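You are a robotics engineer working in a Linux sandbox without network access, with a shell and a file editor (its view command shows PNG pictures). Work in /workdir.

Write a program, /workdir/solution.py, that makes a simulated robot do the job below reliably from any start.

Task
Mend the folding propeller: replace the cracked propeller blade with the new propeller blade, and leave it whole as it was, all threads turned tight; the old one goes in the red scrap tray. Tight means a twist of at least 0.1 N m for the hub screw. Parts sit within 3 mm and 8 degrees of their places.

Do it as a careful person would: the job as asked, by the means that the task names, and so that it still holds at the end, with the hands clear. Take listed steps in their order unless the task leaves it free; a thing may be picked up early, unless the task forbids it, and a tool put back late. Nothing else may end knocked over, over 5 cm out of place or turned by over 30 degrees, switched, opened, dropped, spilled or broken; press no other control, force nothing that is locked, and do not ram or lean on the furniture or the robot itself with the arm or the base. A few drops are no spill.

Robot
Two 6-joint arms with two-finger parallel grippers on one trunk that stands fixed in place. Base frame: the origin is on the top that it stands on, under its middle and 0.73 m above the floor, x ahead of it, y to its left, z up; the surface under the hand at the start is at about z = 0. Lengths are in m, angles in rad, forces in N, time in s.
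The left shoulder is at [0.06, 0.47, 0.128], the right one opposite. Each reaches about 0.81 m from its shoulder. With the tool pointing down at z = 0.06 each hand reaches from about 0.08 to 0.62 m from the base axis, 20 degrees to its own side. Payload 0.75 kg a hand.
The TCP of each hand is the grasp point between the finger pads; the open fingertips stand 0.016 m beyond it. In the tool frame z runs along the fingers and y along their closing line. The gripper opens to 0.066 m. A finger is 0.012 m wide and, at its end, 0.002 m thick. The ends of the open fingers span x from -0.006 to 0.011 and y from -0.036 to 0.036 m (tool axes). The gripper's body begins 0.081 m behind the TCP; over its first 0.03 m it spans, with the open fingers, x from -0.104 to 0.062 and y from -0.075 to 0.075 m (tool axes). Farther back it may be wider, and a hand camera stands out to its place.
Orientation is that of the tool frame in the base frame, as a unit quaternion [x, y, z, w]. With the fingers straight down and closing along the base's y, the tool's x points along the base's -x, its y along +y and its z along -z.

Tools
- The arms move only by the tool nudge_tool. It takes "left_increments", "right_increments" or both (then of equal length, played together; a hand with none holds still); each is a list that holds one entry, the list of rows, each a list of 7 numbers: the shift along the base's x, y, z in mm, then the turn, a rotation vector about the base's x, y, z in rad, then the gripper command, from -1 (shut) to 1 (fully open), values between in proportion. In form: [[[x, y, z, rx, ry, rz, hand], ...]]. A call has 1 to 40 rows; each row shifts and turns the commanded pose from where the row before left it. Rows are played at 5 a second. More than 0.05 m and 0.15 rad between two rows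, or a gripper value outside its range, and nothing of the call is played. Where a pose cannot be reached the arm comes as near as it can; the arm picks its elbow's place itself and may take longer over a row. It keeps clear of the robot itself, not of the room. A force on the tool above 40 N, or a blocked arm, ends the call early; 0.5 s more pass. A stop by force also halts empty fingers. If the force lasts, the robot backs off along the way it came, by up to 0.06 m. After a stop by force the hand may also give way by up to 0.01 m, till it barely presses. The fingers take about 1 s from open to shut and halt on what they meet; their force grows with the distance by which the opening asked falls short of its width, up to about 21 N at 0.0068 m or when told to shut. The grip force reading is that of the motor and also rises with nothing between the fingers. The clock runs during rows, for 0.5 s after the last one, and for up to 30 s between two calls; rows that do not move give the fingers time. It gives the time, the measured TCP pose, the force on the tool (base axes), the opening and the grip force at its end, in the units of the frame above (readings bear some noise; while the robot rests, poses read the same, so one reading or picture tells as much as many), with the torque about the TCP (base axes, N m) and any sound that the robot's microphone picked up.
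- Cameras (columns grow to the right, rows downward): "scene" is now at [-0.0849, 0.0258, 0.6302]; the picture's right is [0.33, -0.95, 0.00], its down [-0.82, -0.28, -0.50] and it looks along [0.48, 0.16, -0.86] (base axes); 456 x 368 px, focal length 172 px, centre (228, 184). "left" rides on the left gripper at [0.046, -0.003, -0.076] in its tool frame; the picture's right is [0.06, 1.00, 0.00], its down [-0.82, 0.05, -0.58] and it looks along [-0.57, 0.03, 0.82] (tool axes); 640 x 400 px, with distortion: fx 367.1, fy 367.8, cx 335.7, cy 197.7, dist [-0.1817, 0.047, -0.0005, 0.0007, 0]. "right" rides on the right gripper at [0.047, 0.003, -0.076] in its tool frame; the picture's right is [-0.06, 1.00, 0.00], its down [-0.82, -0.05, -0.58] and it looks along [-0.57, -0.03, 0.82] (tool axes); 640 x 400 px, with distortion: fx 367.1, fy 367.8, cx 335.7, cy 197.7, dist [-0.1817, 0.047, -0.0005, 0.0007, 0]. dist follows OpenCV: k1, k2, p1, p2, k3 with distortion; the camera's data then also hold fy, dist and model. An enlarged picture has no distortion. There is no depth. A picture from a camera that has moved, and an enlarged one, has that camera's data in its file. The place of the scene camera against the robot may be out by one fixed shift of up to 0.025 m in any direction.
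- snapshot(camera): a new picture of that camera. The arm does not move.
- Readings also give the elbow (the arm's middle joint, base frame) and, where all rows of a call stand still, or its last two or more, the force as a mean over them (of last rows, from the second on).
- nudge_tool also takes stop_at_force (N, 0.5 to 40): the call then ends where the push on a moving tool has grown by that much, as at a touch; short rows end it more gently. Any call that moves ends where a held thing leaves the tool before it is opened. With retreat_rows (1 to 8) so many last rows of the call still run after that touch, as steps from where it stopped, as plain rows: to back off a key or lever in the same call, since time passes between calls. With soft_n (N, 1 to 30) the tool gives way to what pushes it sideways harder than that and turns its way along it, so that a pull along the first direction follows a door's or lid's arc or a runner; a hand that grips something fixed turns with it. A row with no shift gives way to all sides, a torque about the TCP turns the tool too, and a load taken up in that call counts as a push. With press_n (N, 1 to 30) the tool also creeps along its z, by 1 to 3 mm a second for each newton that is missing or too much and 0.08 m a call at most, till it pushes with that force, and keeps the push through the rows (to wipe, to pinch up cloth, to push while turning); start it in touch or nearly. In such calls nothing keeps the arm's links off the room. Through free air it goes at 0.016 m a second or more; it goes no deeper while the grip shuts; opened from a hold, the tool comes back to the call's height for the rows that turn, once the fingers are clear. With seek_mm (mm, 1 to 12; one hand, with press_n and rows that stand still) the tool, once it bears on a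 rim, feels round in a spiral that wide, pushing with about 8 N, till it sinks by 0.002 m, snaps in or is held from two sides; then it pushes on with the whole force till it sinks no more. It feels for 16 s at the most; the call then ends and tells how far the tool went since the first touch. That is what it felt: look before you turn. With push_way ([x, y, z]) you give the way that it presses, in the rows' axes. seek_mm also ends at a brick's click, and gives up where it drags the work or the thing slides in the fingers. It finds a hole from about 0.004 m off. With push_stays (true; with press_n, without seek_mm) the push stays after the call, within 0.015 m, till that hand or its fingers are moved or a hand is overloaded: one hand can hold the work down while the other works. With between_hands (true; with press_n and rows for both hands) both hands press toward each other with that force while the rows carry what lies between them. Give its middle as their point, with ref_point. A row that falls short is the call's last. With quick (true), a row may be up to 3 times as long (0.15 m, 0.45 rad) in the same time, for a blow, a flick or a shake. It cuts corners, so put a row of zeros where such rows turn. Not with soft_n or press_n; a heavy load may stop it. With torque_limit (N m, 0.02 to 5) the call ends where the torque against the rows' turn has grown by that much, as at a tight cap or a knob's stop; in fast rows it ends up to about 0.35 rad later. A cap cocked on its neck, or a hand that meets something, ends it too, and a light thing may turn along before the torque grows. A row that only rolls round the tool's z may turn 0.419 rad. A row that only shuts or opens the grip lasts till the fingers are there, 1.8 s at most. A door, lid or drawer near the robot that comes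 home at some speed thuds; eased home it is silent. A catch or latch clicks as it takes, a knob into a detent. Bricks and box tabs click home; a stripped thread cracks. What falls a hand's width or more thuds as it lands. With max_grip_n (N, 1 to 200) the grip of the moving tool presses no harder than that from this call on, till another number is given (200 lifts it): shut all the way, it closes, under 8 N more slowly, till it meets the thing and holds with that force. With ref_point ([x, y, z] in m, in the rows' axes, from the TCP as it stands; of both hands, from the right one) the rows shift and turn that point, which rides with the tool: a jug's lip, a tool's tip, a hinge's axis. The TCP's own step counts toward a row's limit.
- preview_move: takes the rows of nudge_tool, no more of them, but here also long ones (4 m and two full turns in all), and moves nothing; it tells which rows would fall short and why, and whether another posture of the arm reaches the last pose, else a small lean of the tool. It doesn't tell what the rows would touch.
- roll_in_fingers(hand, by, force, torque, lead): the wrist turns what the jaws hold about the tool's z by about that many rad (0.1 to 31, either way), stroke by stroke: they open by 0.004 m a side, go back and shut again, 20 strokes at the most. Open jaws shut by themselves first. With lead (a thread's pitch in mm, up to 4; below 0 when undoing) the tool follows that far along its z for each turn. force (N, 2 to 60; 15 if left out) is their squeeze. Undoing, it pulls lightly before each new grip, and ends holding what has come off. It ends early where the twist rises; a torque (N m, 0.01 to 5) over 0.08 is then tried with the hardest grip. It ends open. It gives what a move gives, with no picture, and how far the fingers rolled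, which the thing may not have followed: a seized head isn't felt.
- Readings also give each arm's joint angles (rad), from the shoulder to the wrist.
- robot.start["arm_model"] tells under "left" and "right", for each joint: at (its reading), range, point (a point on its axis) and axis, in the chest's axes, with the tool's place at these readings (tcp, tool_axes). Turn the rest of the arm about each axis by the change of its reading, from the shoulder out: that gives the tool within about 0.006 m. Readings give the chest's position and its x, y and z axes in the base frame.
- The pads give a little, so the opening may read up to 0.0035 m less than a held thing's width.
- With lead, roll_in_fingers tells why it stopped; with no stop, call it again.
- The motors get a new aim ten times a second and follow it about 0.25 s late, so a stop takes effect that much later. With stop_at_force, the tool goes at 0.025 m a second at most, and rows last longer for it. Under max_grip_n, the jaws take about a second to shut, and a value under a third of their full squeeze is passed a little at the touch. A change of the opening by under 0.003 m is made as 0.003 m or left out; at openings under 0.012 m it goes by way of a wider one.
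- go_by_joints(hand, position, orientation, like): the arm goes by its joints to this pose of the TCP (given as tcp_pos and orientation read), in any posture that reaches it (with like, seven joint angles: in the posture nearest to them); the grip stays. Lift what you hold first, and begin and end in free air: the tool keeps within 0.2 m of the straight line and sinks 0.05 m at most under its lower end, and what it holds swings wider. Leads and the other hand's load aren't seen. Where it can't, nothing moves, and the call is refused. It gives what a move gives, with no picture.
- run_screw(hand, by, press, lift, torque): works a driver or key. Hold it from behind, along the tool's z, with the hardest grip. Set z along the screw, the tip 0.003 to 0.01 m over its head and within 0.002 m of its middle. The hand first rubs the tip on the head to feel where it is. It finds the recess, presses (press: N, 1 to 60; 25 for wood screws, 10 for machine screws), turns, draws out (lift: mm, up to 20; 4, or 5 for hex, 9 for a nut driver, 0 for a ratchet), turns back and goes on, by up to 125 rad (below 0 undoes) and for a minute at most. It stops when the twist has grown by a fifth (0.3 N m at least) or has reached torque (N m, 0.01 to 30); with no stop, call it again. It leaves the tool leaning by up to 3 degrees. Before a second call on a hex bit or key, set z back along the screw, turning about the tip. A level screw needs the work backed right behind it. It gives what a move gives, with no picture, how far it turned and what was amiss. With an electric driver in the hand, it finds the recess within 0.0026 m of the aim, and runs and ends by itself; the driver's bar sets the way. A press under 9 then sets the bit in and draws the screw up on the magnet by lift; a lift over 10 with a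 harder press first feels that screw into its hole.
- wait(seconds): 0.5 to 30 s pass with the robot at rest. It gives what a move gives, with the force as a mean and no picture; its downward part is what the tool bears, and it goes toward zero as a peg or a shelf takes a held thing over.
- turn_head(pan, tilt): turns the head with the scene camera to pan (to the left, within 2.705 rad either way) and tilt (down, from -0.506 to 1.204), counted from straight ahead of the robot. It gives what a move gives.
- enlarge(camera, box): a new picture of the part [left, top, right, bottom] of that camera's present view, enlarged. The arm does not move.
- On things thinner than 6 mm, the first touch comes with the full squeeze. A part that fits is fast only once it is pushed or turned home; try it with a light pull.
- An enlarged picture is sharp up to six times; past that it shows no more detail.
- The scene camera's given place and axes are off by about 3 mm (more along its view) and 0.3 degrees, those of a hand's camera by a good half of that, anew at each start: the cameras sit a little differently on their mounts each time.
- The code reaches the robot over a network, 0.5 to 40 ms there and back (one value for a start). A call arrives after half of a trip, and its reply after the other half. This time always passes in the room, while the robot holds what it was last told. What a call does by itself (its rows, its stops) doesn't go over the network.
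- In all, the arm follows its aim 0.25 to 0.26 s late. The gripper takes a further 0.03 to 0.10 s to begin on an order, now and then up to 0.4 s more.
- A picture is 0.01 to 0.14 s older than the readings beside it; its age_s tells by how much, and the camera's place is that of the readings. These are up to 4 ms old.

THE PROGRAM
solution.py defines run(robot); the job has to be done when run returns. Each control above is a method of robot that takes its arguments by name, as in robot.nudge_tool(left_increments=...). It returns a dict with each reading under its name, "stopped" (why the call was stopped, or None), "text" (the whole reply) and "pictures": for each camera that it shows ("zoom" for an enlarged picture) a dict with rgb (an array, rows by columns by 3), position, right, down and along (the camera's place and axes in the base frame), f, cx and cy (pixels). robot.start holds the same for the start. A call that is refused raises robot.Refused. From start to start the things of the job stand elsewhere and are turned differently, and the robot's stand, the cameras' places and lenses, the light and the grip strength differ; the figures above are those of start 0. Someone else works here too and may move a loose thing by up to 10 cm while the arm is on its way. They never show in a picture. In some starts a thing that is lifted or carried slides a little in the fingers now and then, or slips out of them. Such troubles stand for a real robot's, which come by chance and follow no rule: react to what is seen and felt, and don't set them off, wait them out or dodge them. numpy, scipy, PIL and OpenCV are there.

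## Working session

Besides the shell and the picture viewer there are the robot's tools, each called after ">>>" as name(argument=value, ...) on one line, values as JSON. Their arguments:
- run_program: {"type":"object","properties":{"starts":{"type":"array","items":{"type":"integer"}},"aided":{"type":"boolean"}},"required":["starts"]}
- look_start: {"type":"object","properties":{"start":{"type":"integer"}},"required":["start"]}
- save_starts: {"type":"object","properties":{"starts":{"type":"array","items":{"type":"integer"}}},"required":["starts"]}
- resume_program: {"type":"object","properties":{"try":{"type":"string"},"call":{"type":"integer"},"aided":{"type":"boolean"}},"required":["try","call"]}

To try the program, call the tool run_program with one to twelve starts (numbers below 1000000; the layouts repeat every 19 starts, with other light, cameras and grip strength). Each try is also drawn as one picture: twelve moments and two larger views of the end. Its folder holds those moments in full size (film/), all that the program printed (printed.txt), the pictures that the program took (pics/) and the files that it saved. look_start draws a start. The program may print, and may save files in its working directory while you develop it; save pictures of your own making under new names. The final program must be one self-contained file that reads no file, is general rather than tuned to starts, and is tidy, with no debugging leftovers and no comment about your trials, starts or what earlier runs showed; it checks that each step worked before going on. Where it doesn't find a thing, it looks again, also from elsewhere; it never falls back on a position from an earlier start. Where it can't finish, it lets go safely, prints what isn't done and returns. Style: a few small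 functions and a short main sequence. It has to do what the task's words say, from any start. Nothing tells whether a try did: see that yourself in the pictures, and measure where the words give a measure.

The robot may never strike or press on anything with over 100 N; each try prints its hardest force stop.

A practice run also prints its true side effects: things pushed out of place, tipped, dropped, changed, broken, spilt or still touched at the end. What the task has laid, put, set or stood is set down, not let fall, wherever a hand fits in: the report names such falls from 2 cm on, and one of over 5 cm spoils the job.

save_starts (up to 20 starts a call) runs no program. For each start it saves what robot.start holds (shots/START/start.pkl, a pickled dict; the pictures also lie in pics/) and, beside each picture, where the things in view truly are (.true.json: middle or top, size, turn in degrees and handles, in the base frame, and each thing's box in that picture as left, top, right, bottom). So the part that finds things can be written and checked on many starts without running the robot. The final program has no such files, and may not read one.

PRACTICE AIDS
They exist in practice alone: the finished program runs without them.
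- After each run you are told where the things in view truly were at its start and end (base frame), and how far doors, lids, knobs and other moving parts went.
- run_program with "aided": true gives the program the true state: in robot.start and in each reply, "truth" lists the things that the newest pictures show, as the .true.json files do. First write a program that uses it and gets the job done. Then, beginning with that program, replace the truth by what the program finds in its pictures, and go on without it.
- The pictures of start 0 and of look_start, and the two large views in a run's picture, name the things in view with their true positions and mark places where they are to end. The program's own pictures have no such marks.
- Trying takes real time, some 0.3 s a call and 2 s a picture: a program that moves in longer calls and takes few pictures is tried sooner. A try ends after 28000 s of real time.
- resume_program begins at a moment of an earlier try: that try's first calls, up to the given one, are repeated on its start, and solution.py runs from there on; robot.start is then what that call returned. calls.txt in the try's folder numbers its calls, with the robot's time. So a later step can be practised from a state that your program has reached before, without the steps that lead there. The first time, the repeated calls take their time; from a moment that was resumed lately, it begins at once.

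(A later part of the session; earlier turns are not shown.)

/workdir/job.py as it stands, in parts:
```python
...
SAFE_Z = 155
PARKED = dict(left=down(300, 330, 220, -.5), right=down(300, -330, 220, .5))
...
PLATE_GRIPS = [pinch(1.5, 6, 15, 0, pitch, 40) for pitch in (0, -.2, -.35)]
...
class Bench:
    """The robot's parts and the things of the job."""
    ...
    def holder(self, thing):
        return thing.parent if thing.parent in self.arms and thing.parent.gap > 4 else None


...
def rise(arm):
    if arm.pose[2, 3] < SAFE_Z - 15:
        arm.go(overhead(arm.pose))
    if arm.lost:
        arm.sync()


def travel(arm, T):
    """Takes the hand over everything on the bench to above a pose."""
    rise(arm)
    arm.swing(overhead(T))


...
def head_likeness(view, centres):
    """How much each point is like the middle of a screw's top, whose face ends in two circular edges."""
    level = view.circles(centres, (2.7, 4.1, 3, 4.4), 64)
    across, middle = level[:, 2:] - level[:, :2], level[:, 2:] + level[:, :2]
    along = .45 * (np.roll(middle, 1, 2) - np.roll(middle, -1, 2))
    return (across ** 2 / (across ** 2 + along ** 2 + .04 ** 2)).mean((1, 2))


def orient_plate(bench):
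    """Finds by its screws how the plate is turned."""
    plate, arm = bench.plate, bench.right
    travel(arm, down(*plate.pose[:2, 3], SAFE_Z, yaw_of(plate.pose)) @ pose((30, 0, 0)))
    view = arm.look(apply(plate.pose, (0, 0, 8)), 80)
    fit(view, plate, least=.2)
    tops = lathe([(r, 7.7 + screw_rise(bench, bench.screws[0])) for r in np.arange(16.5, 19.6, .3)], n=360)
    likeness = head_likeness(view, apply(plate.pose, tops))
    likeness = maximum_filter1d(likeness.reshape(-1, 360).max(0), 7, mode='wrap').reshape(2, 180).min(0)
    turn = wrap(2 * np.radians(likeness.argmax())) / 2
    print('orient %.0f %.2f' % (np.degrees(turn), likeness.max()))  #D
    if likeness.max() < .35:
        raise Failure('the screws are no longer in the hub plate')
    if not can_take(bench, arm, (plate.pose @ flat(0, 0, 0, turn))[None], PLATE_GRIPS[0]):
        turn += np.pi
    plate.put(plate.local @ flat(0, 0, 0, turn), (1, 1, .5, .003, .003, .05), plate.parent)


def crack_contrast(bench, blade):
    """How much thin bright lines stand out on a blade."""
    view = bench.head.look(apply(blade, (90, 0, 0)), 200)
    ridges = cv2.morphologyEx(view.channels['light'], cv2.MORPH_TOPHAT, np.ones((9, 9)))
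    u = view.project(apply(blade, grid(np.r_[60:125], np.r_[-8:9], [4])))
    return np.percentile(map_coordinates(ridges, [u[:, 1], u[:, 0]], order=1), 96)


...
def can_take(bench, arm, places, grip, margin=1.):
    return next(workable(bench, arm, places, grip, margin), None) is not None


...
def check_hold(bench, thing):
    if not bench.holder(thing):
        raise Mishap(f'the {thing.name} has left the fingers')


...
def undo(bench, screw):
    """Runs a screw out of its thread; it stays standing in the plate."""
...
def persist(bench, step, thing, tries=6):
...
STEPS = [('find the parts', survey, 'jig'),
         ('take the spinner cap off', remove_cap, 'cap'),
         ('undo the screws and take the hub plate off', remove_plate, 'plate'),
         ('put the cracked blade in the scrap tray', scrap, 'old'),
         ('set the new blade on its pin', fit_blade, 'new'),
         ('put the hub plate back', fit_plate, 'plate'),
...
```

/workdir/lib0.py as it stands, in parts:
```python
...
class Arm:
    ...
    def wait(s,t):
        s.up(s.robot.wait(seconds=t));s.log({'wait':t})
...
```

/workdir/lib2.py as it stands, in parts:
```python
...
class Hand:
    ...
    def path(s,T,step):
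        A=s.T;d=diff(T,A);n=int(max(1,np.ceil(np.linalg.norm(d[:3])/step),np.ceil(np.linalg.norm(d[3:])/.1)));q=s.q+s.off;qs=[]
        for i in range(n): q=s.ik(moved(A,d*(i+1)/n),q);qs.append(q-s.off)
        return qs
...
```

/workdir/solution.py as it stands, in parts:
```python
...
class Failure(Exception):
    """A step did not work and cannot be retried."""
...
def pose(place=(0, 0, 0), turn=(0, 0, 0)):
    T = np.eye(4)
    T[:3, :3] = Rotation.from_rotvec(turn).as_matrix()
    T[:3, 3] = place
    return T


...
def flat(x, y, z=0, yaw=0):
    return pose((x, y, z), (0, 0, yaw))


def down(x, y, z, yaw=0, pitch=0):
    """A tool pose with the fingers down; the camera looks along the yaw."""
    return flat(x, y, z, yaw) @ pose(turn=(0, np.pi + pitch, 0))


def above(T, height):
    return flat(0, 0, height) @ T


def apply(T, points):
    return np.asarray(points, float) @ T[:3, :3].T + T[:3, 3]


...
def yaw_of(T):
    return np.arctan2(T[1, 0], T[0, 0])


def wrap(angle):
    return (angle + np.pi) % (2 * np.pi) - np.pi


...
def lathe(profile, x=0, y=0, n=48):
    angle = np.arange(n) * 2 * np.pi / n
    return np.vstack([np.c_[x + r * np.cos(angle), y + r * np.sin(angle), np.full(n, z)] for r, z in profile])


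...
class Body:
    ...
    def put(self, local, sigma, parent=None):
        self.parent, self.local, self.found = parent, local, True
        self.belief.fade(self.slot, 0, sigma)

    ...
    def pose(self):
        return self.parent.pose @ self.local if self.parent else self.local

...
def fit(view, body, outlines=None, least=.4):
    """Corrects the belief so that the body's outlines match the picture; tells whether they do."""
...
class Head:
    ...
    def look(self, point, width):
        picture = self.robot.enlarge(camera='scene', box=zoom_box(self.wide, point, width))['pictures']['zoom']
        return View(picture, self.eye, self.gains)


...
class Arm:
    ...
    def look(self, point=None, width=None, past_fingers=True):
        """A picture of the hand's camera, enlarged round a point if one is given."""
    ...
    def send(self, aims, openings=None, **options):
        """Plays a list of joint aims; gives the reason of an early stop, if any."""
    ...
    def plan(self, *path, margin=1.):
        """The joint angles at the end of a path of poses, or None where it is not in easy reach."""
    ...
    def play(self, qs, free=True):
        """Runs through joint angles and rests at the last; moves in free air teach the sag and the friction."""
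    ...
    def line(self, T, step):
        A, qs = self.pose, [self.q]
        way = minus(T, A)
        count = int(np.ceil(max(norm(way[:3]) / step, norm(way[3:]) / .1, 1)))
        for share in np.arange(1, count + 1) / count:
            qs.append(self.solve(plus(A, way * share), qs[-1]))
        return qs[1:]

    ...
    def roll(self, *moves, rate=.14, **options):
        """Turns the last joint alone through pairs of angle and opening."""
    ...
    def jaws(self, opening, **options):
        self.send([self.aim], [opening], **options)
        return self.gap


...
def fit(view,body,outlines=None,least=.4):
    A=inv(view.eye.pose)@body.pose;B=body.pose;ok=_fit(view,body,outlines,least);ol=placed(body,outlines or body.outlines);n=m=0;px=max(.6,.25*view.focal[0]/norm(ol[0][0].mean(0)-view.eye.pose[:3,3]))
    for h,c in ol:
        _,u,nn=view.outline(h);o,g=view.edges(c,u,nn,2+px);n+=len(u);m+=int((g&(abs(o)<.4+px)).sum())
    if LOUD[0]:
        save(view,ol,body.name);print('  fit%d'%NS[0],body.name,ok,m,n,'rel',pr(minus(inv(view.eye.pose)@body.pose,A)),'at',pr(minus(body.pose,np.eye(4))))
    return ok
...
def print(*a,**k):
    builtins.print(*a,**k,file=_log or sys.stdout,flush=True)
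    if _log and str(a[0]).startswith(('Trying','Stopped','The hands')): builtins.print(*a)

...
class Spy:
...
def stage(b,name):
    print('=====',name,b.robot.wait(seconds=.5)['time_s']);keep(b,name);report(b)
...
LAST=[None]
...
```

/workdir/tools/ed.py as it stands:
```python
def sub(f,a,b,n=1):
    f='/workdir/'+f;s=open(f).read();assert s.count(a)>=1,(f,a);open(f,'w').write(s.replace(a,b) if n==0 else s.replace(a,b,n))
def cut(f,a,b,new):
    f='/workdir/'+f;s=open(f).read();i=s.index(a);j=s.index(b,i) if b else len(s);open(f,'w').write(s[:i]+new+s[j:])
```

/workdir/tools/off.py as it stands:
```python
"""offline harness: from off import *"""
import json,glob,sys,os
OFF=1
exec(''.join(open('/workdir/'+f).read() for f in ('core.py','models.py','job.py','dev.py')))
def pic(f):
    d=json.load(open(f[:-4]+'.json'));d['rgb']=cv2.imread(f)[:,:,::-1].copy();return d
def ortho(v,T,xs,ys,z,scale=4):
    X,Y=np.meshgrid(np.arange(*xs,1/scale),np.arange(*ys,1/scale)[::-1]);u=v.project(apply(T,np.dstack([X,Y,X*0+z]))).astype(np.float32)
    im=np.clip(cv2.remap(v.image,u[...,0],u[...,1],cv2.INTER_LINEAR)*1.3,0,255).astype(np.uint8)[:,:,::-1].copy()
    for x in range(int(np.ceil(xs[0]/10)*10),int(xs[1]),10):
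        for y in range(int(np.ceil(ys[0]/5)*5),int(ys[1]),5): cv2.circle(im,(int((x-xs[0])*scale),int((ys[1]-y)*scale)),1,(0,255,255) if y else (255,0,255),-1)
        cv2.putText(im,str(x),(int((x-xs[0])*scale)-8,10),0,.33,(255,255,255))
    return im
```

```bash
cd /workdir; python - <<'E'
import sys;sys.path.insert(0,'/workdir/tools')
from ed import *
f='job.py'
cut(f,"def orient_plate(bench):","def crack_contrast",'''def orient_plate(bench):
    """Finds by its screws how the plate is turned."""
    plate, arm = bench.plate, bench.right
    lookouts = (down(*plate.pose[:2, 3], SAFE_Z, yaw_of(plate.pose) + turn) @ pose((30, 0, 0)) for turn in (0, -1, 1, -2))
    travel(arm, next((T for T in lookouts if arm.plan(T) is not None), PARKED['right']))
    fit(arm.look(plate.pose[:3, 3], 170), plate, least=.2)
    view = arm.look(apply(plate.pose, (0, 0, 8)), 80)
    fit(view, plate, least=.2)
    tops = lathe(product(np.arange(16.5, 19.6, .3), (7.7, 11, 14.5)), n=360)
    likeness = head_likeness(view, apply(plate.pose, tops)).reshape(-1, 360).max(0)
    likeness = (likeness + np.roll(maximum_filter1d(likeness, 9, mode='wrap'), 180)) / 2
    turn = wrap(2 * np.radians(likeness.argmax())) / 2
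    print('orient %.0f %.2f' % (np.degrees(turn), likeness.max()))  #D
    if likeness.max() < .35:
        raise Failure('the screws are no longer in the hub plate')
    if not can_take(bench, arm, (plate.pose @ flat(0, 0, 0, turn))[None], PLATE_GRIPS[0]):
        turn += np.pi
    plate.put(plate.local @ flat(0, 0, 0, turn), (1, 1, .5, .003, .003, .05), plate.parent)


''')
E
cp e.py e_flip.py; cat > e.py <<'E'
def full(name):
    out=[]
    for cam in ('right','scene'):
        for a in RB[0].snapshot(camera=cam).get('truth',[]):
            if a['name']==name and 'centre' in a:
                q=(*np.round(np.array(a['centre'])*1e3).astype(int).tolist(),int(a['yaw']),a['tilt'])
                if q not in out: out.append(q)
    return out
_take0=take;DROPS=[0];RNG=[None]
def take(b,arm,t,grip):
    inject=t is b.plate and DROPS[0]>0 and not b.holder(t)
    z0=t.pose[2,3];low=t.pose@grip.pose
    _take0(b,arm,t,grip)
    if inject:
        DROPS[0]-=1;top=arm.pose;h=RNG[0].uniform(35,top[2,3]-low[2,3]);qs=arm.line(above(top,low[2,3]+max(h-25,30)-top[2,3]),20);arm.play(qs)
        qs=arm.line(above(top,low[2,3]+h-top[2,3]),12);arm.send([q+arm.sag for q in [arm.q]+qs+qs[-1:]],[0]*(len(qs))+[t.grip.width+2]*2);arm.take(b.robot.wait(seconds=1.5))
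        arm.jaws(0);rise(arm);LAST[0]=full('hub plate');print('DROP from z%.0f h%.0f'%(z0,h),LAST[0],full('hub screw'));check_hold(b,t)
def main(robot):
    robot=Spy(robot);b=Bench(robot);RNG[0]=np.random.default_rng(int(abs(robot.start['left_tcp_pos'][0])*1e4))
    try:
        for _,step,part in STEPS[:2]: stage(b,step.__name__);persist(b,step,getattr(b,part))
        stage(b,'remove_plate')
        for s in b.screws: undo(b,s)
        rise(b.right);stage(b,'undone');DROPS[0]=1
        persist(b,remove_plate,b.plate);print('PARKED',full('hub plate'),full('hub screw'))
        for k in range(2):
            stage(b,'fit_plate%d'%k);DROPS[0]=1
            persist(b,fit_plate,b.plate);print('MOUNTED',full('hub plate'),full('hub screw'))
            if k==0: persist(b,put_aside,b.plate);print('PARKED',full('hub plate'),full('hub screw'))
    except (Failure,robot.Refused) as f: print('FAILED',f,full('hub plate'),full('hub screw'))
    rise(b.right);stage(b,'end')
E
./mk; python -c "import ast;ast.parse(open('solution.py').read())"
```

```text
(no output)
```

>>> run_program(starts=[40,41,42,43,44,45,46,47,48,49,50,51], aided=true)

```text
start 40: the program ran to its end; ended at 686 s after 557 calls; force stops 0; side effects: none; picture: runs/104_start40/film.png
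truly, at the start (base frame, m): propeller blade middle [0.355, 0.046, 0.067], turned 90.0 degrees; propeller blade middle [0.185, 0.082, 0.005], turned 171.0 degrees; hub plate middle [0.355, -0.05, 0.08], turned -90.0 degrees; spinner cap middle [0.355, -0.05, 0.094], turned -90.0 degrees; cracked propeller blade middle [0.355, -0.146, 0.067], turned -90.0 degrees; scrap top [0.47, 0.17, 0.004], turned -90.0 degrees; red scrap tray middle [0.47, 0.17, 0.011], turned -90.0 degrees; cross screwdriver middle [0.377, -0.308, 0.015], turned 45.0 degrees; screw block middle [0.455, -0.158, 0.004], turned -113.0 degrees; lens cap middle [0.275, 0.405, 0.006], turned -90.0 degrees; camera lens middle [0.46, 0.405, 0.015], turned -90.0 degrees; propeller leaflet middle [0.626, -0.074, 0.133], turned -90.0 degrees; large silver thumb nut middle [0.275, 0.48, 0.007], turned -90.0 degrees
truly, at the end (base frame, m): propeller blade middle [0.355, 0.046, 0.067], turned 90.0 degrees; propeller blade middle [0.185, 0.082, 0.005], turned 171.0 degrees; hub plate middle [0.309, -0.351, 0.183], turned -151.0 degrees; hub screw middle [0.327, -0.348, 0.179], turned 45.0 degrees; hub screw middle [0.295, -0.365, 0.178], turned 29.0 degrees; spinner cap middle [0.43, -0.386, 0.018], turned -90.0 degrees; cracked propeller blade middle [0.355, -0.146, 0.067], turned -90.0 degrees; scrap top [0.47, 0.17, 0.004], turned -90.0 degrees; cross screwdriver middle [0.377, -0.308, 0.015], turned 45.0 degrees; lens cap middle [0.275, 0.405, 0.006], turned -90.0 degrees; camera lens middle [0.46, 0.405, 0.015], turned -90.0 degrees; large silver thumb nut middle [0.275, 0.48, 0.007], turned -90.0 degrees; red scrap tray middle [0.47, 0.17, 0.011], turned -90.0 degrees; survey camera middle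 [0.46, 0.515, 0.022], turned -90.0 degrees; pan motor middle [0.275, 0.555, 0.01], turned -90.0 degrees; screw block middle [0.455, -0.158, 0.004], turned -113.0 degrees
Trying again: the hub plate has left the fingers

start 41: the program ran to its end; ended at 965 s after 775 calls; force stops 0; side effects: none; picture: runs/104_start41/film.png
truly, at the start (base frame, m): propeller blade middle [0.255, 0.046, 0.067], turned 90.0 degrees; propeller blade middle [0.19, 0.233, 0.005], turned -125.0 degrees; hub plate middle [0.255, -0.05, 0.08], turned -90.0 degrees; spinner cap middle [0.255, -0.05, 0.094], turned -90.0 degrees; cracked propeller blade middle [0.255, -0.146, 0.067], turned -90.0 degrees; scrap top [0.347, 0.028, 0.004], turned -89.0 degrees; propeller leaflet middle [0.519, 0.015, 0.133], turned -92.0 degrees; red scrap tray middle [0.347, 0.028, 0.011], turned -89.0 degrees; screw block middle [0.347, -0.211, 0.004], turned -62.0 degrees; cross screwdriver middle [0.115, -0.156, 0.015], turned 61.0 degrees; gimbal yoke middle [0.52, -0.38, 0.033], turned -92.0 degrees; camera lens middle [0.36, 0.405, 0.015], turned -90.0 degrees; lens cap middle [0.175, 0.405, 0.006], turned -90.0 degrees
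truly, at the end (base frame, m): propeller blade middle [0.255, 0.046, 0.067], turned 90.0 degrees; propeller blade middle [0.19, 0.233, 0.005], turned -125.0 degrees; hub plate middle [0.339, -0.183, 0.015], turned -16.0 degrees; spinner cap middle [0.411, -0.314, 0.018], turned -89.0 degrees; cracked propeller blade middle [0.255, -0.146, 0.067], turned -90.0 degrees; scrap top [0.347, 0.028, 0.004], turned -89.0 degrees; red scrap tray middle [0.347, 0.028, 0.011], turned -89.0 degrees; camera lens middle [0.36, 0.405, 0.015], turned -90.0 degrees; lens cap middle [0.175, 0.405, 0.006], turned -90.0 degrees; propeller leaflet middle [0.519, 0.015, 0.133], turned -92.0 degrees; survey camera middle [0.36, 0.515, 0.022], turned -90.0 degrees; cross screwdriver middle [0.115, -0.156, 0.015], turned 61.0 degrees; large silver thumb nut middle [0.175, 0.48, 0.007], turned -90.0 degrees; screw block middle [0.347, -0.211, 0.004], turned -62.0 degrees; pan motor middle [0.175, 0.555, 0.01], turned -90.0 degrees; gimbal mounting plate middle [0.26, 0.68, 0.024], turned -90.0 degrees
Trying again: the hub plate has left the fingers
Trying again: the hub plate has left the fingers

start 42: the program ran to its end; ended at 1047 s after 882 calls; force stops 0; side effects: none; picture: runs/104_start42/film.png
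truly, at the start (base frame, m): propeller blade middle [0.355, -0.054, 0.067], turned 90.0 degrees; propeller blade middle [0.162, -0.085, 0.005], turned -46.0 degrees; hub plate middle [0.355, -0.15, 0.08], turned -90.0 degrees; spinner cap middle [0.355, -0.15, 0.094], turned -90.0 degrees; cracked propeller blade middle [0.355, -0.246, 0.067], turned -90.0 degrees; scrap top [0.47, 0.07, 0.004], turned -90.0 degrees; cross screwdriver middle [0.269, -0.349, 0.015], turned 114.0 degrees; red scrap tray middle [0.47, 0.07, 0.011], turned -90.0 degrees; screw block middle [0.462, -0.307, 0.004], turned -124.0 degrees; lens cap middle [0.275, 0.305, 0.006], turned -90.0 degrees; propeller leaflet middle [0.635, -0.139, 0.133], turned -92.0 degrees; camera lens middle [0.46, 0.305, 0.015], turned -90.0 degrees; large silver thumb nut middle [0.275, 0.38, 0.007], turned -90.0 degrees
truly, at the end (base frame, m): propeller blade middle [0.355, -0.054, 0.067], turned 90.0 degrees; propeller blade middle [0.162, -0.085, 0.005], turned -46.0 degrees; hub plate middle [0.355, -0.15, 0.08], turned -88.0 degrees; hub screw middle [0.355, -0.132, 0.079], turned 176.0 degrees; hub screw middle [0.355, -0.168, 0.079], turned -173.0 degrees; spinner cap middle [0.418, -0.437, 0.018], turned -90.0 degrees; cracked propeller blade middle [0.354, -0.245, 0.067], turned -90.0 degrees; scrap top [0.47, 0.07, 0.004], turned -90.0 degrees; lens cap middle [0.275, 0.305, 0.006], turned -90.0 degrees; large silver thumb nut middle [0.275, 0.38, 0.007], turned -90.0 degrees; pan motor middle [0.275, 0.455, 0.01], turned -90.0 degrees; screw block middle [0.462, -0.307, 0.004], turned -124.0 degrees; camera lens middle [0.46, 0.305, 0.015], turned -90.0 degrees; cross screwdriver middle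 [0.269, -0.349, 0.015], turned 114.0 degrees; survey camera middle [0.46, 0.415, 0.022], turned -90.0 degrees; propeller leaflet middle [0.635, -0.139, 0.133], turned -92.0 degrees
Trying again: the hub plate has left the fingers
Trying again: the hub plate has left the fingers
Trying again: the hub plate has left the fingers

start 43: the program ran to its end; ended at 889 s after 731 calls; force stops 0; side effects: none; picture: runs/104_start43/film.png
truly, at the start (base frame, m): propeller blade middle [0.305, 0.046, 0.067], turned 90.0 degrees; propeller blade middle [0.061, 0.144, 0.005], turned 33.0 degrees; hub plate middle [0.305, -0.05, 0.08], turned -90.0 degrees; spinner cap middle [0.305, -0.05, 0.094], turned -90.0 degrees; cracked propeller blade middle [0.305, -0.146, 0.067], turned -90.0 degrees; scrap top [0.42, 0.17, 0.004], turned -90.0 degrees; red scrap tray middle [0.42, 0.17, 0.011], turned -90.0 degrees; screw block middle [0.402, -0.201, 0.004], turned -113.0 degrees; cross screwdriver middle [0.134, -0.133, 0.015], turned 118.0 degrees; propeller leaflet middle [0.594, -0.029, 0.133], turned -90.0 degrees; camera lens middle [0.41, 0.405, 0.015], turned -90.0 degrees; lens cap middle [0.225, 0.405, 0.006], turned -90.0 degrees; gimbal yoke middle [0.57, -0.38, 0.033], turned -92.0 degrees; large silver thumb nut middle [0.225, 0.48, 0.007], turned -90.0 degrees; survey camera middle [0.41, 0.515, 0.022], turned -90.0 degrees
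truly, at the end (base frame, m): propeller blade middle [0.305, 0.046, 0.067], turned 90.0 degrees; propeller blade middle [0.061, 0.144, 0.005], turned 33.0 degrees; hub plate middle [0.375, -0.241, 0.013], turned -84.0 degrees; hub screw middle [0.358, -0.209, 0.008], turned 30.0 degrees; hub screw middle [0.379, -0.26, 0.008], turned 22.0 degrees; spinner cap middle [0.422, -0.346, 0.018], turned -90.0 degrees; cracked propeller blade middle [0.305, -0.146, 0.067], turned -90.0 degrees; scrap top [0.42, 0.17, 0.004], turned -90.0 degrees; screw block middle [0.402, -0.201, 0.004], turned -113.0 degrees; lens cap middle [0.225, 0.405, 0.006], turned -90.0 degrees; camera lens middle [0.41, 0.405, 0.015], turned -90.0 degrees; gimbal yoke middle [0.57, -0.38, 0.033], turned -92.0 degrees; large silver thumb nut middle [0.225, 0.48, 0.007], turned -90.0 degrees; red scrap tray middle [0.42, 0.17, 0.011], turned -90.0 degrees; survey camera middle [0.41, 0.515, 0.022], turned -90.0 degrees; cross screwdriver middle [0.134, -0.133, 0.015], turned 118.0 degrees
Trying again: the hub plate has left the fingers
Trying again: the hub plate has left the fingers

start 44: the program ran to its end; ended at 1051 s after 862 calls; force stops 0; side effects: none; picture: runs/104_start44/film.png
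truly, at the start (base frame, m): propeller blade middle [0.305, 0.046, 0.067], turned 90.0 degrees; propeller blade middle [0.142, 0.074, 0.005], turned -128.0 degrees; hub plate middle [0.305, -0.05, 0.08], turned -90.0 degrees; spinner cap middle [0.305, -0.05, 0.094], turned -90.0 degrees; cracked propeller blade middle [0.305, -0.146, 0.067], turned -90.0 degrees; scrap top [0.42, 0.17, 0.004], turned -90.0 degrees; red scrap tray middle [0.42, 0.17, 0.011], turned -90.0 degrees; screw block middle [0.386, -0.032, 0.004], turned -77.0 degrees; propeller leaflet middle [0.581, 0.012, 0.133], turned -88.0 degrees; cross screwdriver middle [0.156, -0.258, 0.015], turned 78.0 degrees; camera lens middle [0.41, 0.405, 0.015], turned -90.0 degrees; lens cap middle [0.225, 0.405, 0.006], turned -90.0 degrees; gimbal yoke middle [0.57, -0.38, 0.033], turned -92.0 degrees
truly, at the end (base frame, m): propeller blade middle [0.305, 0.046, 0.067], turned 90.0 degrees; propeller blade middle [0.142, 0.074, 0.005], turned -128.0 degrees; hub plate middle [0.376, -0.068, 0.014], turned -27.0 degrees; hub screw middle [0.359, -0.06, 0.008], turned -65.0 degrees; hub screw middle [0.393, -0.076, 0.01], turned -120.0 degrees; spinner cap middle [0.425, -0.353, 0.018], turned -89.0 degrees; cracked propeller blade middle [0.305, -0.146, 0.067], turned -90.0 degrees; scrap top [0.42, 0.17, 0.004], turned -90.0 degrees; screw block middle [0.386, -0.032, 0.004], turned -77.0 degrees; lens cap middle [0.225, 0.405, 0.006], turned -90.0 degrees; camera lens middle [0.41, 0.405, 0.015], turned -90.0 degrees; large silver thumb nut middle [0.225, 0.48, 0.007], turned -90.0 degrees; propeller leaflet middle [0.581, 0.012, 0.133], turned -88.0 degrees; red scrap tray middle [0.42, 0.17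, 0.011], turned -90.0 degrees; survey camera middle [0.41, 0.515, 0.022], turned -90.0 degrees; cross screwdriver middle [0.156, -0.258, 0.015], turned 78.0 degrees
Trying again: the hub plate has left the fingers
Trying again: the hub plate has left the fingers
Trying again: the fingers missed the hub plate
Trying again: the fingers missed the hub plate
Trying again: the fingers missed the hub plate
Trying again: the fingers missed the hub plate
Trying again: the fingers missed the hub plate

start 45: the program ran to its end; ended at 668 s after 535 calls; force stops 0; side effects: none; picture: runs/104_start45/film.png
truly, at the start (base frame, m): propeller blade middle [0.355, 0.046, 0.067], turned 90.0 degrees; propeller blade middle [0.173, 0.041, 0.005], turned -155.0 degrees; hub plate middle [0.355, -0.05, 0.08], turned -90.0 degrees; spinner cap middle [0.355, -0.05, 0.094], turned -90.0 degrees; cracked propeller blade middle [0.355, -0.146, 0.067], turned -90.0 degrees; scrap top [0.47, 0.17, 0.004], turned -90.0 degrees; cross screwdriver middle [0.175, -0.215, 0.015], turned 52.0 degrees; screw block middle [0.459, -0.202, 0.004], turned -72.0 degrees; red scrap tray middle [0.47, 0.17, 0.011], turned -90.0 degrees; lens cap middle [0.275, 0.405, 0.006], turned -90.0 degrees; propeller leaflet middle [0.637, -0.043, 0.133], turned -91.0 degrees; camera lens middle [0.46, 0.405, 0.015], turned -90.0 degrees; large silver thumb nut middle [0.275, 0.48, 0.007], turned -90.0 degrees; gimbal yoke middle [0.62, -0.38, 0.033], turned -92.0 degrees
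truly, at the end (base frame, m): propeller blade middle [0.355, 0.046, 0.067], turned 90.0 degrees; propeller blade middle [0.173, 0.041, 0.005], turned -155.0 degrees; hub plate middle [0.361, -0.05, 0.1], turned -93.0 degrees; hub screw middle [0.358, -0.033, 0.094], turned 113.0 degrees; hub screw middle [0.356, -0.069, 0.094], turned 151.0 degrees; spinner cap middle [0.421, -0.351, 0.018], turned -90.0 degrees; cracked propeller blade middle [0.355, -0.146, 0.067], turned -90.0 degrees; scrap top [0.47, 0.17, 0.004], turned -90.0 degrees; lens cap middle [0.275, 0.405, 0.006], turned -90.0 degrees; large silver thumb nut middle [0.275, 0.48, 0.007], turned -90.0 degrees; camera lens middle [0.46, 0.405, 0.015], turned -90.0 degrees; cross screwdriver middle [0.175, -0.215, 0.015], turned 52.0 degrees; screw block middle [0.459, -0.202, 0.004], turned -72.0 degrees; pan motor middle [0.275, 0.555, 0.01], turned -90.0 degrees; survey camera middle [0.46, 0.515, 0.022], turned -90.0 degrees; red scrap tray middle [0.47, 0.17, 0.011], turned -90.0 degrees
Trying again: the hub plate has left the fingers

start 46: the program ran to its end; ended at 893 s after 738 calls; force stops 0; side effects: none; picture: runs/104_start46/film.png
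truly, at the start (base frame, m): propeller blade middle [0.355, 0.046, 0.067], turned 90.0 degrees; propeller blade middle [0.191, 0.049, 0.005], turned -26.0 degrees; hub plate middle [0.355, -0.05, 0.08], turned -90.0 degrees; spinner cap middle [0.355, -0.05, 0.094], turned -90.0 degrees; cracked propeller blade middle [0.355, -0.146, 0.067], turned -90.0 degrees; scrap top [0.47, 0.17, 0.004], turned -90.0 degrees; red scrap tray middle [0.47, 0.17, 0.011], turned -90.0 degrees; cross screwdriver middle [0.165, -0.235, 0.015], turned 67.0 degrees; screw block middle [0.462, -0.112, 0.004], turned -117.0 degrees; propeller leaflet middle [0.63, -0.029, 0.133], turned -93.0 degrees; lens cap middle [0.275, 0.405, 0.006], turned -90.0 degrees; camera lens middle [0.46, 0.405, 0.015], turned -90.0 degrees; gimbal yoke middle [0.62, -0.38, 0.033], turned -92.0 degrees
truly, at the end (base frame, m): propeller blade middle [0.354, 0.046, 0.067], turned 90.0 degrees; propeller blade middle [0.191, 0.049, 0.005], turned -26.0 degrees; hub plate middle [0.44, -0.132, 0.015], turned -74.0 degrees; hub screw middle [0.435, -0.115, 0.008], turned -171.0 degrees; hub screw middle [0.445, -0.15, 0.008], turned 102.0 degrees; spinner cap middle [0.42, -0.355, 0.018], turned -88.0 degrees; cracked propeller blade middle [0.355, -0.146, 0.067], turned -90.0 degrees; scrap top [0.47, 0.17, 0.004], turned -90.0 degrees; lens cap middle [0.275, 0.405, 0.006], turned -90.0 degrees; large silver thumb nut middle [0.275, 0.48, 0.007], turned -90.0 degrees; cross screwdriver middle [0.165, -0.235, 0.015], turned 67.0 degrees; camera lens middle [0.46, 0.405, 0.015], turned -90.0 degrees; pan motor middle [0.275, 0.555, 0.01], turned -90.0 degrees; survey camera middle [0.46, 0.515, 0.022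], turned -90.0 degrees; red scrap tray middle [0.47, 0.17, 0.011], turned -90.0 degrees; screw block middle [0.462, -0.112, 0.004], turned -117.0 degrees
Trying again: the hub plate has left the fingers
Trying again: the hub plate has left the fingers

start 47: the program ran to its end; ended at 726 s after 606 calls; force stops 0; side effects: none; picture: runs/104_start47/film.png
truly, at the start (base frame, m): propeller blade middle [0.255, 0.046, 0.067], turned 90.0 degrees; propeller blade middle [0.164, 0.031, 0.005], turned -69.0 degrees; hub plate middle [0.255, -0.05, 0.08], turned -90.0 degrees; spinner cap middle [0.255, -0.05, 0.094], turned -90.0 degrees; cracked propeller blade middle [0.255, -0.146, 0.067], turned -90.0 degrees; scrap top [0.37, 0.17, 0.004], turned -90.0 degrees; red scrap tray middle [0.37, 0.17, 0.011], turned -90.0 degrees; screw block middle [0.382, -0.201, 0.004], turned -83.0 degrees; propeller leaflet middle [0.531, -0.024, 0.133], turned -87.0 degrees; cross screwdriver middle [0.037, -0.174, 0.015], turned 102.0 degrees; camera lens middle [0.36, 0.405, 0.015], turned -90.0 degrees; gimbal yoke middle [0.52, -0.38, 0.033], turned -92.0 degrees; lens cap middle [0.175, 0.405, 0.006], turned -90.0 degrees
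truly, at the end (base frame, m): propeller blade middle [0.255, 0.046, 0.067], turned 90.0 degrees; propeller blade middle [0.164, 0.031, 0.005], turned -69.0 degrees; hub plate middle [0.255, -0.059, 0.099], turned -97.0 degrees; hub screw middle [0.255, -0.049, 0.111], turned 155.0 degrees; spinner cap middle [0.401, -0.303, 0.018], turned -90.0 degrees; cracked propeller blade middle [0.255, -0.146, 0.067], turned -90.0 degrees; scrap top [0.37, 0.17, 0.004], turned -90.0 degrees; camera lens middle [0.36, 0.405, 0.015], turned -90.0 degrees; red scrap tray middle [0.37, 0.17, 0.011], turned -90.0 degrees; lens cap middle [0.175, 0.405, 0.006], turned -90.0 degrees; survey camera middle [0.36, 0.515, 0.022], turned -90.0 degrees; propeller leaflet middle [0.531, -0.024, 0.133], turned -87.0 degrees; large silver thumb nut middle [0.175, 0.48, 0.007], turned -90.0 degrees; screw block middle [0.382, -0.201, 0.004], turned -83.0 degrees; pan motor middle [0.175, 0.555, 0.01], turned -90.0 degrees; cross screwdriver middle [0.037, -0.174, 0.015], turned 102.0 degrees
Trying again: the hub plate has left the fingers

start 48: the program ran to its end; ended at 1035 s after 872 calls; force stops 0; side effects: none; picture: runs/104_start48/film.png
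truly, at the start (base frame, m): propeller blade middle [0.305, -0.004, 0.067], turned 90.0 degrees; propeller blade middle [0.228, 0.184, 0.005], turned 71.0 degrees; hub plate middle [0.305, -0.1, 0.08], turned -90.0 degrees; spinner cap middle [0.305, -0.1, 0.094], turned -90.0 degrees; cracked propeller blade middle [0.305, -0.196, 0.067], turned -90.0 degrees; scrap top [0.42, 0.12, 0.004], turned -90.0 degrees; red scrap tray middle [0.42, 0.12, 0.011], turned -90.0 degrees; screw block middle [0.4, -0.156, 0.004], turned -108.0 degrees; cross screwdriver middle [0.143, -0.237, 0.015], turned 109.0 degrees; propeller leaflet middle [0.583, -0.066, 0.133], turned -89.0 degrees; camera lens middle [0.41, 0.355, 0.015], turned -90.0 degrees; lens cap middle [0.225, 0.355, 0.006], turned -90.0 degrees; large silver thumb nut middle [0.225, 0.43, 0.007], turned -90.0 degrees; survey camera middle [0.41, 0.465, 0.022], turned -90.0 degrees
truly, at the end (base frame, m): propeller blade middle [0.305, -0.004, 0.067], turned 90.0 degrees; propeller blade middle [0.228, 0.184, 0.005], turned 71.0 degrees; hub plate middle [0.375, -0.184, 0.015], turned -60.0 degrees; hub screw middle [0.37, -0.166, 0.014], turned 83.0 degrees; hub screw middle [0.385, -0.199, 0.008], turned -169.0 degrees; spinner cap middle [0.429, -0.381, 0.018], turned -89.0 degrees; cracked propeller blade middle [0.305, -0.196, 0.067], turned -90.0 degrees; scrap top [0.42, 0.12, 0.004], turned -90.0 degrees; screw block middle [0.4, -0.156, 0.004], turned -108.0 degrees; lens cap middle [0.225, 0.355, 0.006], turned -90.0 degrees; camera lens middle [0.41, 0.355, 0.015], turned -90.0 degrees; propeller leaflet middle [0.583, -0.066, 0.133], turned -89.0 degrees; large silver thumb nut middle [0.225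, 0.43, 0.007], turned -90.0 degrees; survey camera middle [0.41, 0.465, 0.022], turned -90.0 degrees; pan motor middle [0.225, 0.505, 0.01], turned -90.0 degrees; cross screwdriver middle [0.143, -0.237, 0.015], turned 109.0 degrees
Trying again: the hub plate has left the fingers
Trying again: the hub plate has left the fingers
Trying again: the hub plate has left the fingers

start 49: the program ran to its end; ended at 1319 s after 1058 calls; force stops 0; side effects: none; picture: runs/104_start49/film.png
truly, at the start (base frame, m): propeller blade middle [0.355, 0.046, 0.067], turned 90.0 degrees; propeller blade middle [0.185, 0.105, 0.005], turned 28.0 degrees; hub plate middle [0.355, -0.05, 0.08], turned -90.0 degrees; spinner cap middle [0.355, -0.05, 0.094], turned -90.0 degrees; cracked propeller blade middle [0.355, -0.146, 0.067], turned -90.0 degrees; scrap top [0.47, 0.17, 0.004], turned -90.0 degrees; cross screwdriver middle [0.24, -0.141, 0.015], turned 92.0 degrees; red scrap tray middle [0.47, 0.17, 0.011], turned -90.0 degrees; screw block middle [0.461, -0.139, 0.004], turned -57.0 degrees; propeller leaflet middle [0.64, 0.068, 0.133], turned -89.0 degrees; lens cap middle [0.275, 0.405, 0.006], turned -90.0 degrees; camera lens middle [0.46, 0.405, 0.015], turned -90.0 degrees; large silver thumb nut middle [0.275, 0.48, 0.007], turned -90.0 degrees; gimbal yoke middle [0.62, -0.38, 0.033], turned -92.0 degrees
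truly, at the end (base frame, m): propeller blade middle [0.354, 0.046, 0.067], turned 90.0 degrees; propeller blade middle [0.185, 0.105, 0.005], turned 28.0 degrees; hub plate middle [0.355, -0.05, 0.08], turned -84.0 degrees; hub screw middle [0.336, -0.041, 0.08], turned 130.0 degrees; hub screw middle [0.355, -0.068, 0.079], turned 59.0 degrees; spinner cap middle [0.419, -0.348, 0.018], turned -88.0 degrees; cracked propeller blade middle [0.355, -0.146, 0.067], turned -90.0 degrees; scrap top [0.47, 0.17, 0.004], turned -90.0 degrees; screw block middle [0.461, -0.139, 0.004], turned -57.0 degrees; cross screwdriver middle [0.24, -0.141, 0.015], turned 92.0 degrees; lens cap middle [0.275, 0.405, 0.006], turned -90.0 degrees; large silver thumb nut middle [0.275, 0.48, 0.007], turned -90.0 degrees; camera lens middle [0.46, 0.405, 0.015], turned -90.0 degrees; red scrap tray middle [0.47, 0.17, 0.011], turned -90.0 degrees; propeller leaflet middle [0.64, 0.068, 0.133], turned -89.0 degrees; pan motor middle [0.275, 0.555, 0.01], turned -90.0 degrees
Trying again: the hub plate has left the fingers

start 50: the program ran to its end; ended at 728 s after 588 calls; force stops 0; side effects: none; picture: runs/104_start50/film.png
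truly, at the start (base frame, m): propeller blade middle [0.305, 0.046, 0.067], turned 90.0 degrees; propeller blade middle [0.156, 0.084, 0.005], turned -91.0 degrees; hub plate middle [0.305, -0.05, 0.08], turned -90.0 degrees; spinner cap middle [0.305, -0.05, 0.094], turned -90.0 degrees; cracked propeller blade middle [0.305, -0.146, 0.067], turned -90.0 degrees; scrap top [0.42, 0.17, 0.004], turned -90.0 degrees; red scrap tray middle [0.42, 0.17, 0.011], turned -90.0 degrees; screw block middle [0.429, -0.169, 0.004], turned -122.0 degrees; cross screwdriver middle [0.127, -0.152, 0.015], turned 92.0 degrees; propeller leaflet middle [0.59, -0.051, 0.133], turned -91.0 degrees; camera lens middle [0.41, 0.405, 0.015], turned -90.0 degrees; lens cap middle [0.225, 0.405, 0.006], turned -90.0 degrees; gimbal yoke middle [0.57, -0.38, 0.033], turned -92.0 degrees
truly, at the end (base frame, m): propeller blade middle [0.305, 0.046, 0.067], turned 90.0 degrees; propeller blade middle [0.156, 0.084, 0.005], turned -91.0 degrees; hub plate middle [0.241, -0.112, 0.008], turned -79.0 degrees; hub screw middle [0.265, -0.131, 0.004], turned -107.0 degrees; hub screw middle [0.381, -0.138, 0.004], turned -9.0 degrees; spinner cap middle [0.427, -0.353, 0.018], turned -89.0 degrees; cracked propeller blade middle [0.306, -0.146, 0.067], turned -89.0 degrees; scrap top [0.42, 0.17, 0.004], turned -90.0 degrees; lens cap middle [0.225, 0.405, 0.006], turned -90.0 degrees; camera lens middle [0.41, 0.405, 0.015], turned -90.0 degrees; large silver thumb nut middle [0.225, 0.48, 0.007], turned -90.0 degrees; survey camera middle [0.41, 0.515, 0.022], turned -90.0 degrees; red scrap tray middle [0.42, 0.17, 0.011], turned -90.0 degrees; screw block middle [0.429, -0.169,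 0.004], turned -122.0 degrees; pan motor middle [0.225, 0.555, 0.01], turned -90.0 degrees; cross screwdriver middle [0.127, -0.152, 0.015], turned 92.0 degrees
Trying again: the hub plate has left the fingers

start 51: the program ran to its end; ended at 640 s after 525 calls; force stops 0; side effects: none; picture: runs/104_start51/film.png
truly, at the start (base frame, m): propeller blade middle [0.355, -0.004, 0.067], turned 90.0 degrees; propeller blade middle [0.309, 0.201, 0.005], turned -4.0 degrees; hub plate middle [0.355, -0.1, 0.08], turned -90.0 degrees; spinner cap middle [0.355, -0.1, 0.094], turned -90.0 degrees; cracked propeller blade middle [0.355, -0.196, 0.067], turned -90.0 degrees; scrap top [0.47, 0.12, 0.004], turned -90.0 degrees; cross screwdriver middle [0.23, -0.281, 0.015], turned 114.0 degrees; red scrap tray middle [0.47, 0.12, 0.011], turned -90.0 degrees; screw block middle [0.485, -0.187, 0.004], turned -80.0 degrees; lens cap middle [0.275, 0.355, 0.006], turned -90.0 degrees; propeller leaflet middle [0.639, -0.095, 0.133], turned -91.0 degrees; camera lens middle [0.46, 0.355, 0.015], turned -90.0 degrees
truly, at the end (base frame, m): propeller blade middle [0.355, -0.004, 0.067], turned 90.0 degrees; propeller blade middle [0.309, 0.201, 0.005], turned -4.0 degrees; hub plate middle [0.355, -0.11, 0.099], turned -89.0 degrees; hub screw middle [0.355, -0.1, 0.111], turned 180.0 degrees; spinner cap middle [0.423, -0.384, 0.018], turned -89.0 degrees; cracked propeller blade middle [0.355, -0.196, 0.067], turned -90.0 degrees; scrap top [0.47, 0.12, 0.004], turned -90.0 degrees; lens cap middle [0.275, 0.355, 0.006], turned -90.0 degrees; large silver thumb nut middle [0.275, 0.43, 0.007], turned -90.0 degrees; screw block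 middle [0.485, -0.187, 0.004], turned -80.0 degrees; red scrap tray middle [0.47, 0.12, 0.011], turned -90.0 degrees; camera lens middle [0.46, 0.355, 0.015], turned -90.0 degrees; pan motor middle [0.275, 0.505, 0.01], turned -90.0 degrees; survey camera middle [0.46, 0.465, 0.022], turned -90.0 degrees; propeller leaflet middle [0.639, -0.095, 0.133], turned -91.0 degrees; cross screwdriver middle [0.23, -0.281, 0.015], turned 114.0 degrees
Trying again: the hub plate has left the fingers
```

```bash
cd /workdir; cp e.py e_plate2.py; for s in 40 41 42 43 44 45 46 47 48 49 50 51; do echo "== $s"; W=215 ./lg 104 $s '^(DROP|orient|FAILED|PARKED|MOUNTED|CRASH|leaning)' | tr -d ' ' ; done
```

```text
== 40
DROPfromz72h56[(338,-51,109,-91,64),(338,-51,109,-91,65)][(345,-33,105,106,65),(344,-70,105,89,65)]
leaninghubplate60.72[357.58.0.]yaw90slope0
orient840.35
FAILEDthescrewsarenolongerinthehubplate[(309,-351,183,-151,65),(309,-350,183,-151,65)][(327,-348,179,45,65),(295,-365,178,29,65),(295,-365,178,29,66)]
== 41
DROPfromz72h57[(255,-50,80,-92,0)][(255,-32,79,85,0),(255,-68,79,101,0)]
orient00.80
PARKED[(341,-180,15,-17,0)][(323,-176,8,-143,0),(358,-186,8,-125,0)]
DROPfromz7h121[(339,-183,15,-16,0)][(321,-178,8,-141,0),(357,-188,8,-124,0)]
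leaninghubplate70.80[265.50.7.]yaw164slope0
orient300.28
FAILEDthescrewsarenolongerinthehubplate[(339,-183,15,-16,0)][]
== 42
DROPfromz72h37[(355,-150,80,-88,0)][(355,-132,79,110,0),(355,-168,79,131,0)]
orient10.78
PARKED[(437,-328,15,-78,0)][(433,-311,8,-173,0),(440,-346,8,-164,0)]
DROPfromz7h69[(436,-329,15,-81,0)][(432,-313,8,-169,0),(439,-347,8,-166,0)]
leaninghubplate70.71[432.-336.7.]yaw98slope0
orient50.86
MOUNTED[(355,-150,80,-90,0)][(355,-132,79,180,0),(355,-168,79,-175,0)]
PARKED[(437,-327,15,-80,0)][(434,-309,8,-171,0),(439,-345,8,-165,0)]
DROPfromz7h122[(438,-326,15,-81,0)][(436,-308,8,-171,0),(440,-344,8,-166,0)]
leaninghubplate70.73[435.-333.7.]yaw99slope0
orient-30.84
MOUNTED[(355,-150,80,-88,0)][(355,-132,79,176,0),(355,-168,79,-173,0)]
== 43
DROPfromz72h50[(305,-50,80,-90,0)][(305,-32,79,134,0),(305,-68,79,156,0)]
orient10.83
PARKED[(382,-226,15,-67,0)][(375,-210,8,-84,0),(389,-243,8,-3,0)]
DROPfromz7h106[(375,-241,13,-84,11)][(358,-209,8,30,180),(379,-260,8,22,23)]
leaninghubplate70.65[377.-246.0.]yaw113slope0
orient-160.40
FAILEDthehubplateisoutofreach[(375,-241,13,-84,11)][(358,-209,8,30,180),(379,-260,8,22,23)]
== 44
DROPfromz72h51[(305,-50,80,-90,0)][(305,-32,79,72,0),(305,-68,79,114,0)]
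orient10.79
PARKED[(383,-61,15,-31,0)][(369,-52,8,-51,0),(399,-71,8,-124,0)]
DROPfromz7h61[(376,-68,14,-27,14)][(359,-60,8,-65,28),(393,-76,10,-120,14)]
orient10.72
orient10.73
orient20.73
orient10.73
orient10.73
FAILEDitwentwrongtoooften[(376,-68,14,-27,14)][(359,-60,8,-65,28),(393,-76,10,-120,14)]
== 45
DROPfromz72h43[(361,-50,100,-93,46)][(358,-33,94,113,46),(356,-69,94,151,46)]
leaninghubplate60.60[354.54.7.]yaw90slope0
orient570.16
FAILEDthescrewsarenolongerinthehubplate[(361,-50,100,-93,46)][(358,-33,94,113,46),(356,-69,94,151,46)]
== 46
DROPfromz72h60[(355,-50,80,-93,0)][(355,-32,79,113,0),(355,-68,79,99,0)]
orient10.82
PARKED[(441,-132,15,-74,0)][(435,-115,8,-171,0),(446,-149,8,102,0)]
DROPfromz7h52[(440,-132,15,-74,0)][(435,-115,8,-171,0),(445,-150,8,102,0)]
leaninghubplate60.87[358.55.0.]yaw107slope0
orient760.21
FAILEDthescrewsarenolongerinthehubplate[(440,-132,15,-74,0)][(435,-115,8,-171,0),(445,-150,8,102,0)]
== 47
DROPfromz72h57[(255,-59,99,-97,56)][(255,-49,111,155,89),(255,-63,79,119,56)]
leaninghubplate90.51[255.67.0.]yaw90slope0
orient690.15
FAILEDthescrewsarenolongerinthehubplate[(255,-59,99,-97,56)][(255,-49,111,155,89)]
== 48
DROPfromz72h48[(305,-100,80,-92,0)][(305,-82,79,84,0),(305,-118,79,107,0)]
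orient10.77
PARKED[(381,-182,15,-64,0)][(373,-166,8,65,0),(389,-198,8,-154,0)]
DROPfromz7h98[(378,-184,15,-53,0)][(370,-167,14,91,59),(389,-198,8,-159,0)]
leaninghubplate70.73[381.-185.7.]yaw117slope0
orient100.67
MOUNTED[(305,-100,80,-84,0)][(307,-81,79,62,59),(308,-117,80,170,0)]
PARKED[(380,-182,15,-59,0)][(374,-165,14,92,59),(388,-198,8,-165,0)]
DROPfromz7h44[(375,-184,15,-60,15)][(370,-166,14,83,45),(385,-199,8,-169,16)]
leaninghubplate70.69[378.-182.7.]yaw115slope0
orient40.50
FAILEDthehubplateisoutofreach[(375,-184,15,-60,15)][(370,-166,14,83,45),(385,-199,8,-169,16)]
== 49
DROPfromz72h55[(355,-50,80,-89,0)][(353,-30,78,-96,50),(355,-68,79,21,0)]
orient20.57
FAILEDahubscrewdoesnotcomeout[(355,-50,80,-84,0)][(336,-41,80,130,75),(355,-68,79,59,0)]
== 50
DROPfromz72h41[(291,-48,120,-90,65)][(297,-30,116,107,65),(298,-66,116,107,66),(298,-30,116,107,65),(298,-66,116,107,65)]
leaninghubplate90.52[301.67.0.]yaw90slope0
orient120.04
FAILEDthescrewsarenolongerinthehubplate[(241,-112,8,-79,180)][(265,-131,4,-107,75),(381,-138,4,-9,74)]
== 51
DROPfromz72h61[(355,-110,99,-89,55)][(355,-100,111,180,86),(356,-115,79,121,55)]
leaninghubplate70.66[355.-32.7.]yaw90slope0
orient550.24
FAILEDthescrewsarenolongerinthehubplate[(355,-110,99,-89,55)][(355,-100,111,180,86)]
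```

```bash
cd /workdir; ls runs/104_start41/m*.pkl runs/104_start46/m*.pkl; cat /tmp/w/ms.py | head -30; W=170 ./lg 104 44 | grep -A14 'DROP from z7 ' | head -24; W=170 ./lg 104 43 | tail -9 | head -7;  W=170 ./lg 104 41 | grep -A4 'DROP from z7 '
```

```text
runs/104_start41/m138.pkl
runs/104_start46/m121.pkl
import sys;sys.path.insert(0,'/workdir/tools')
from off import *
import pickle,time
from multiprocessing import Pool
def one(f):
    d=pickle.load(open(f,'rb'));t=d['truth']
    if not t: return None
    views=[unpack(v) for v in d['views']];t0=time.process_time()
    hints=OLD_HINTS if 'crack' in d['name'] else NEW_HINTS
    place,score=find(views,[*BLADE_MARKS,*hints],apply(d['pose'],BLADE_MIDDLE),240,np.arange(-np.pi,np.pi,.05),BLADE_RESTS,3)
    m=apply(place,BLADE_MIDDLE);e=m-t[0][:3];dy=np.degrees(wrap(yaw_of(place)-np.radians(t[0][3])))
    return f[-16:-4],d['name'][:3],len(views),round(score,2),e.round().tolist(),round(dy),round(np.degrees(np.arcsin(place[2,0]))),t[0],round(time.process_time()-t0)
if __name__=='__main__':
    cv2.setNumThreads(1);seen=set();F=[]
    for f in sorted(glob.glob('/workdir/runs/10[0-9]_start*/m[0-9]*.pkl')):
        t=pickle.load(open(f,'rb'))['truth']
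        if t and t[0] not in seen: seen.add(t[0]);F.append(f)
    R=[r for r in Pool(4).map(one,F) if r];bad=[r for r in R if norm(r[4])>16 or abs(r[5])>8]
    print(len(R),'bad',len(bad),'time',np.mean([r[-1] for r in R]),'min good score',min(r[3] for r in R if r not in bad));[print(*r) for r in bad]
DROP from z7 h61 [(376, -68, 14, -27, 14)] [(359, -60, 8, -65, 28), (393, -76, 10, -120, 14)]
Trying again: the hub plate has left the fingers
 TRUTH ('cracked', [(305, -146, 67, -90, 0)]) ('blade', [(305, 46, 67, 90, 0), (142, 74, 5, -128, 0), (305, -146, 67, -90, 0)]) ('hub plate', [(376, -68, 14, -27, 14)]) (
orient 1 0.72
at r t918 [ 0.4 -1. -0.6 0. 0.1 -0.1] F [-1.1 -3.5 -3. ] gap 27.0 
missed r t919 [ 1.8 -2.1 -0.6 -0.1 -0. -0.2] F [ 2.8 3.5 -1.4] gap 0.0 
Trying again: the fingers missed the hub plate
 TRUTH ('cracked', [(305, -146, 67, -90, 0)]) ('blade', [(305, 46, 67, 90, 0), (142, 74, 5, -128, 0), (305, -146, 67, -90, 0)]) ('hub plate', [(376, -68, 14, -27, 14)]) (
orient 1 0.73
at r t950 [-0.1 0.4 -2.3 0.2 -0.2 0. ] F [ 3.6 9.2 -0.5] gap 27.0 
missed r t951 [ 0.3 0.2 -2.3 0.2 -0.3 0.1] F [ 4. 5.8 -1.4] gap 1.6 
Trying again: the fingers missed the hub plate
 TRUTH ('cracked', [(305, -146, 67, -90, 0)]) ('blade', [(305, 46, 67, 90, 0), (142, 74, 5, -128, 0), (305, -146, 67, -90, 0)]) ('hub plate', [(376, -68, 14, -27, 14)]) (
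orient 2 0.73
at r t982 [ 0.1 0.1 -1.4 0. 0.2 -0.1] F [3.6 5.8 0.6] gap 26.7 
Trying again: the hub plate has left the fingers
 TRUTH ('cracked', [(305, -146, 67, -90, 0)]) ('blade', [(305, 46, 67, 90, 0), (61, 144, 5, 33, 0), (305, -146, 67, -90, 0)]) ('hub plate', [(375, -241, 13, -84, 11)]) ('
 fit59 hub plate False 50 257 rel [ 0.1 -0.1 -0.6 -0. -0.2 0.2] at [305.1 -55.3 72.6 -0.1 -0. 89.6]
locate hub plate 0.54 [292.2 48.4 0. 0. 0. 113.2]
leaning hub plate 7 0.65 [ 377. -246. 0.] yaw 113 slope 0
orient -16 0.40
FAILED the hub plate is out of reach [(375, -241, 13, -84, 11)] [(358, -209, 8, 30, 180), (379, -260, 8, 22, 23)]
DROP from z7 h121 [(339, -183, 15, -16, 0)] [(321, -178, 8, -141, 0), (357, -188, 8, -124, 0)]
Trying again: the hub plate has left the fingers
 TRUTH ('cracked', [(255, -146, 67, -90, 0)]) ('blade', [(255, 46, 67, 90, 0), (190, 233, 5, -125, 0), (255, -146, 67, -90, 0)]) ('hub plate', [(339, -183, 15, -16, 0)]) 
 fit59 hub plate False 40 259 rel [-0.3 0. -0.5 -0. 0.1 -0.3] at [259.6 -51.5 72.5 -0.1 -0.1 89.6]
locate hub plate 0.47 [242.5 47.6 0. 0. 0. 164.1]
```

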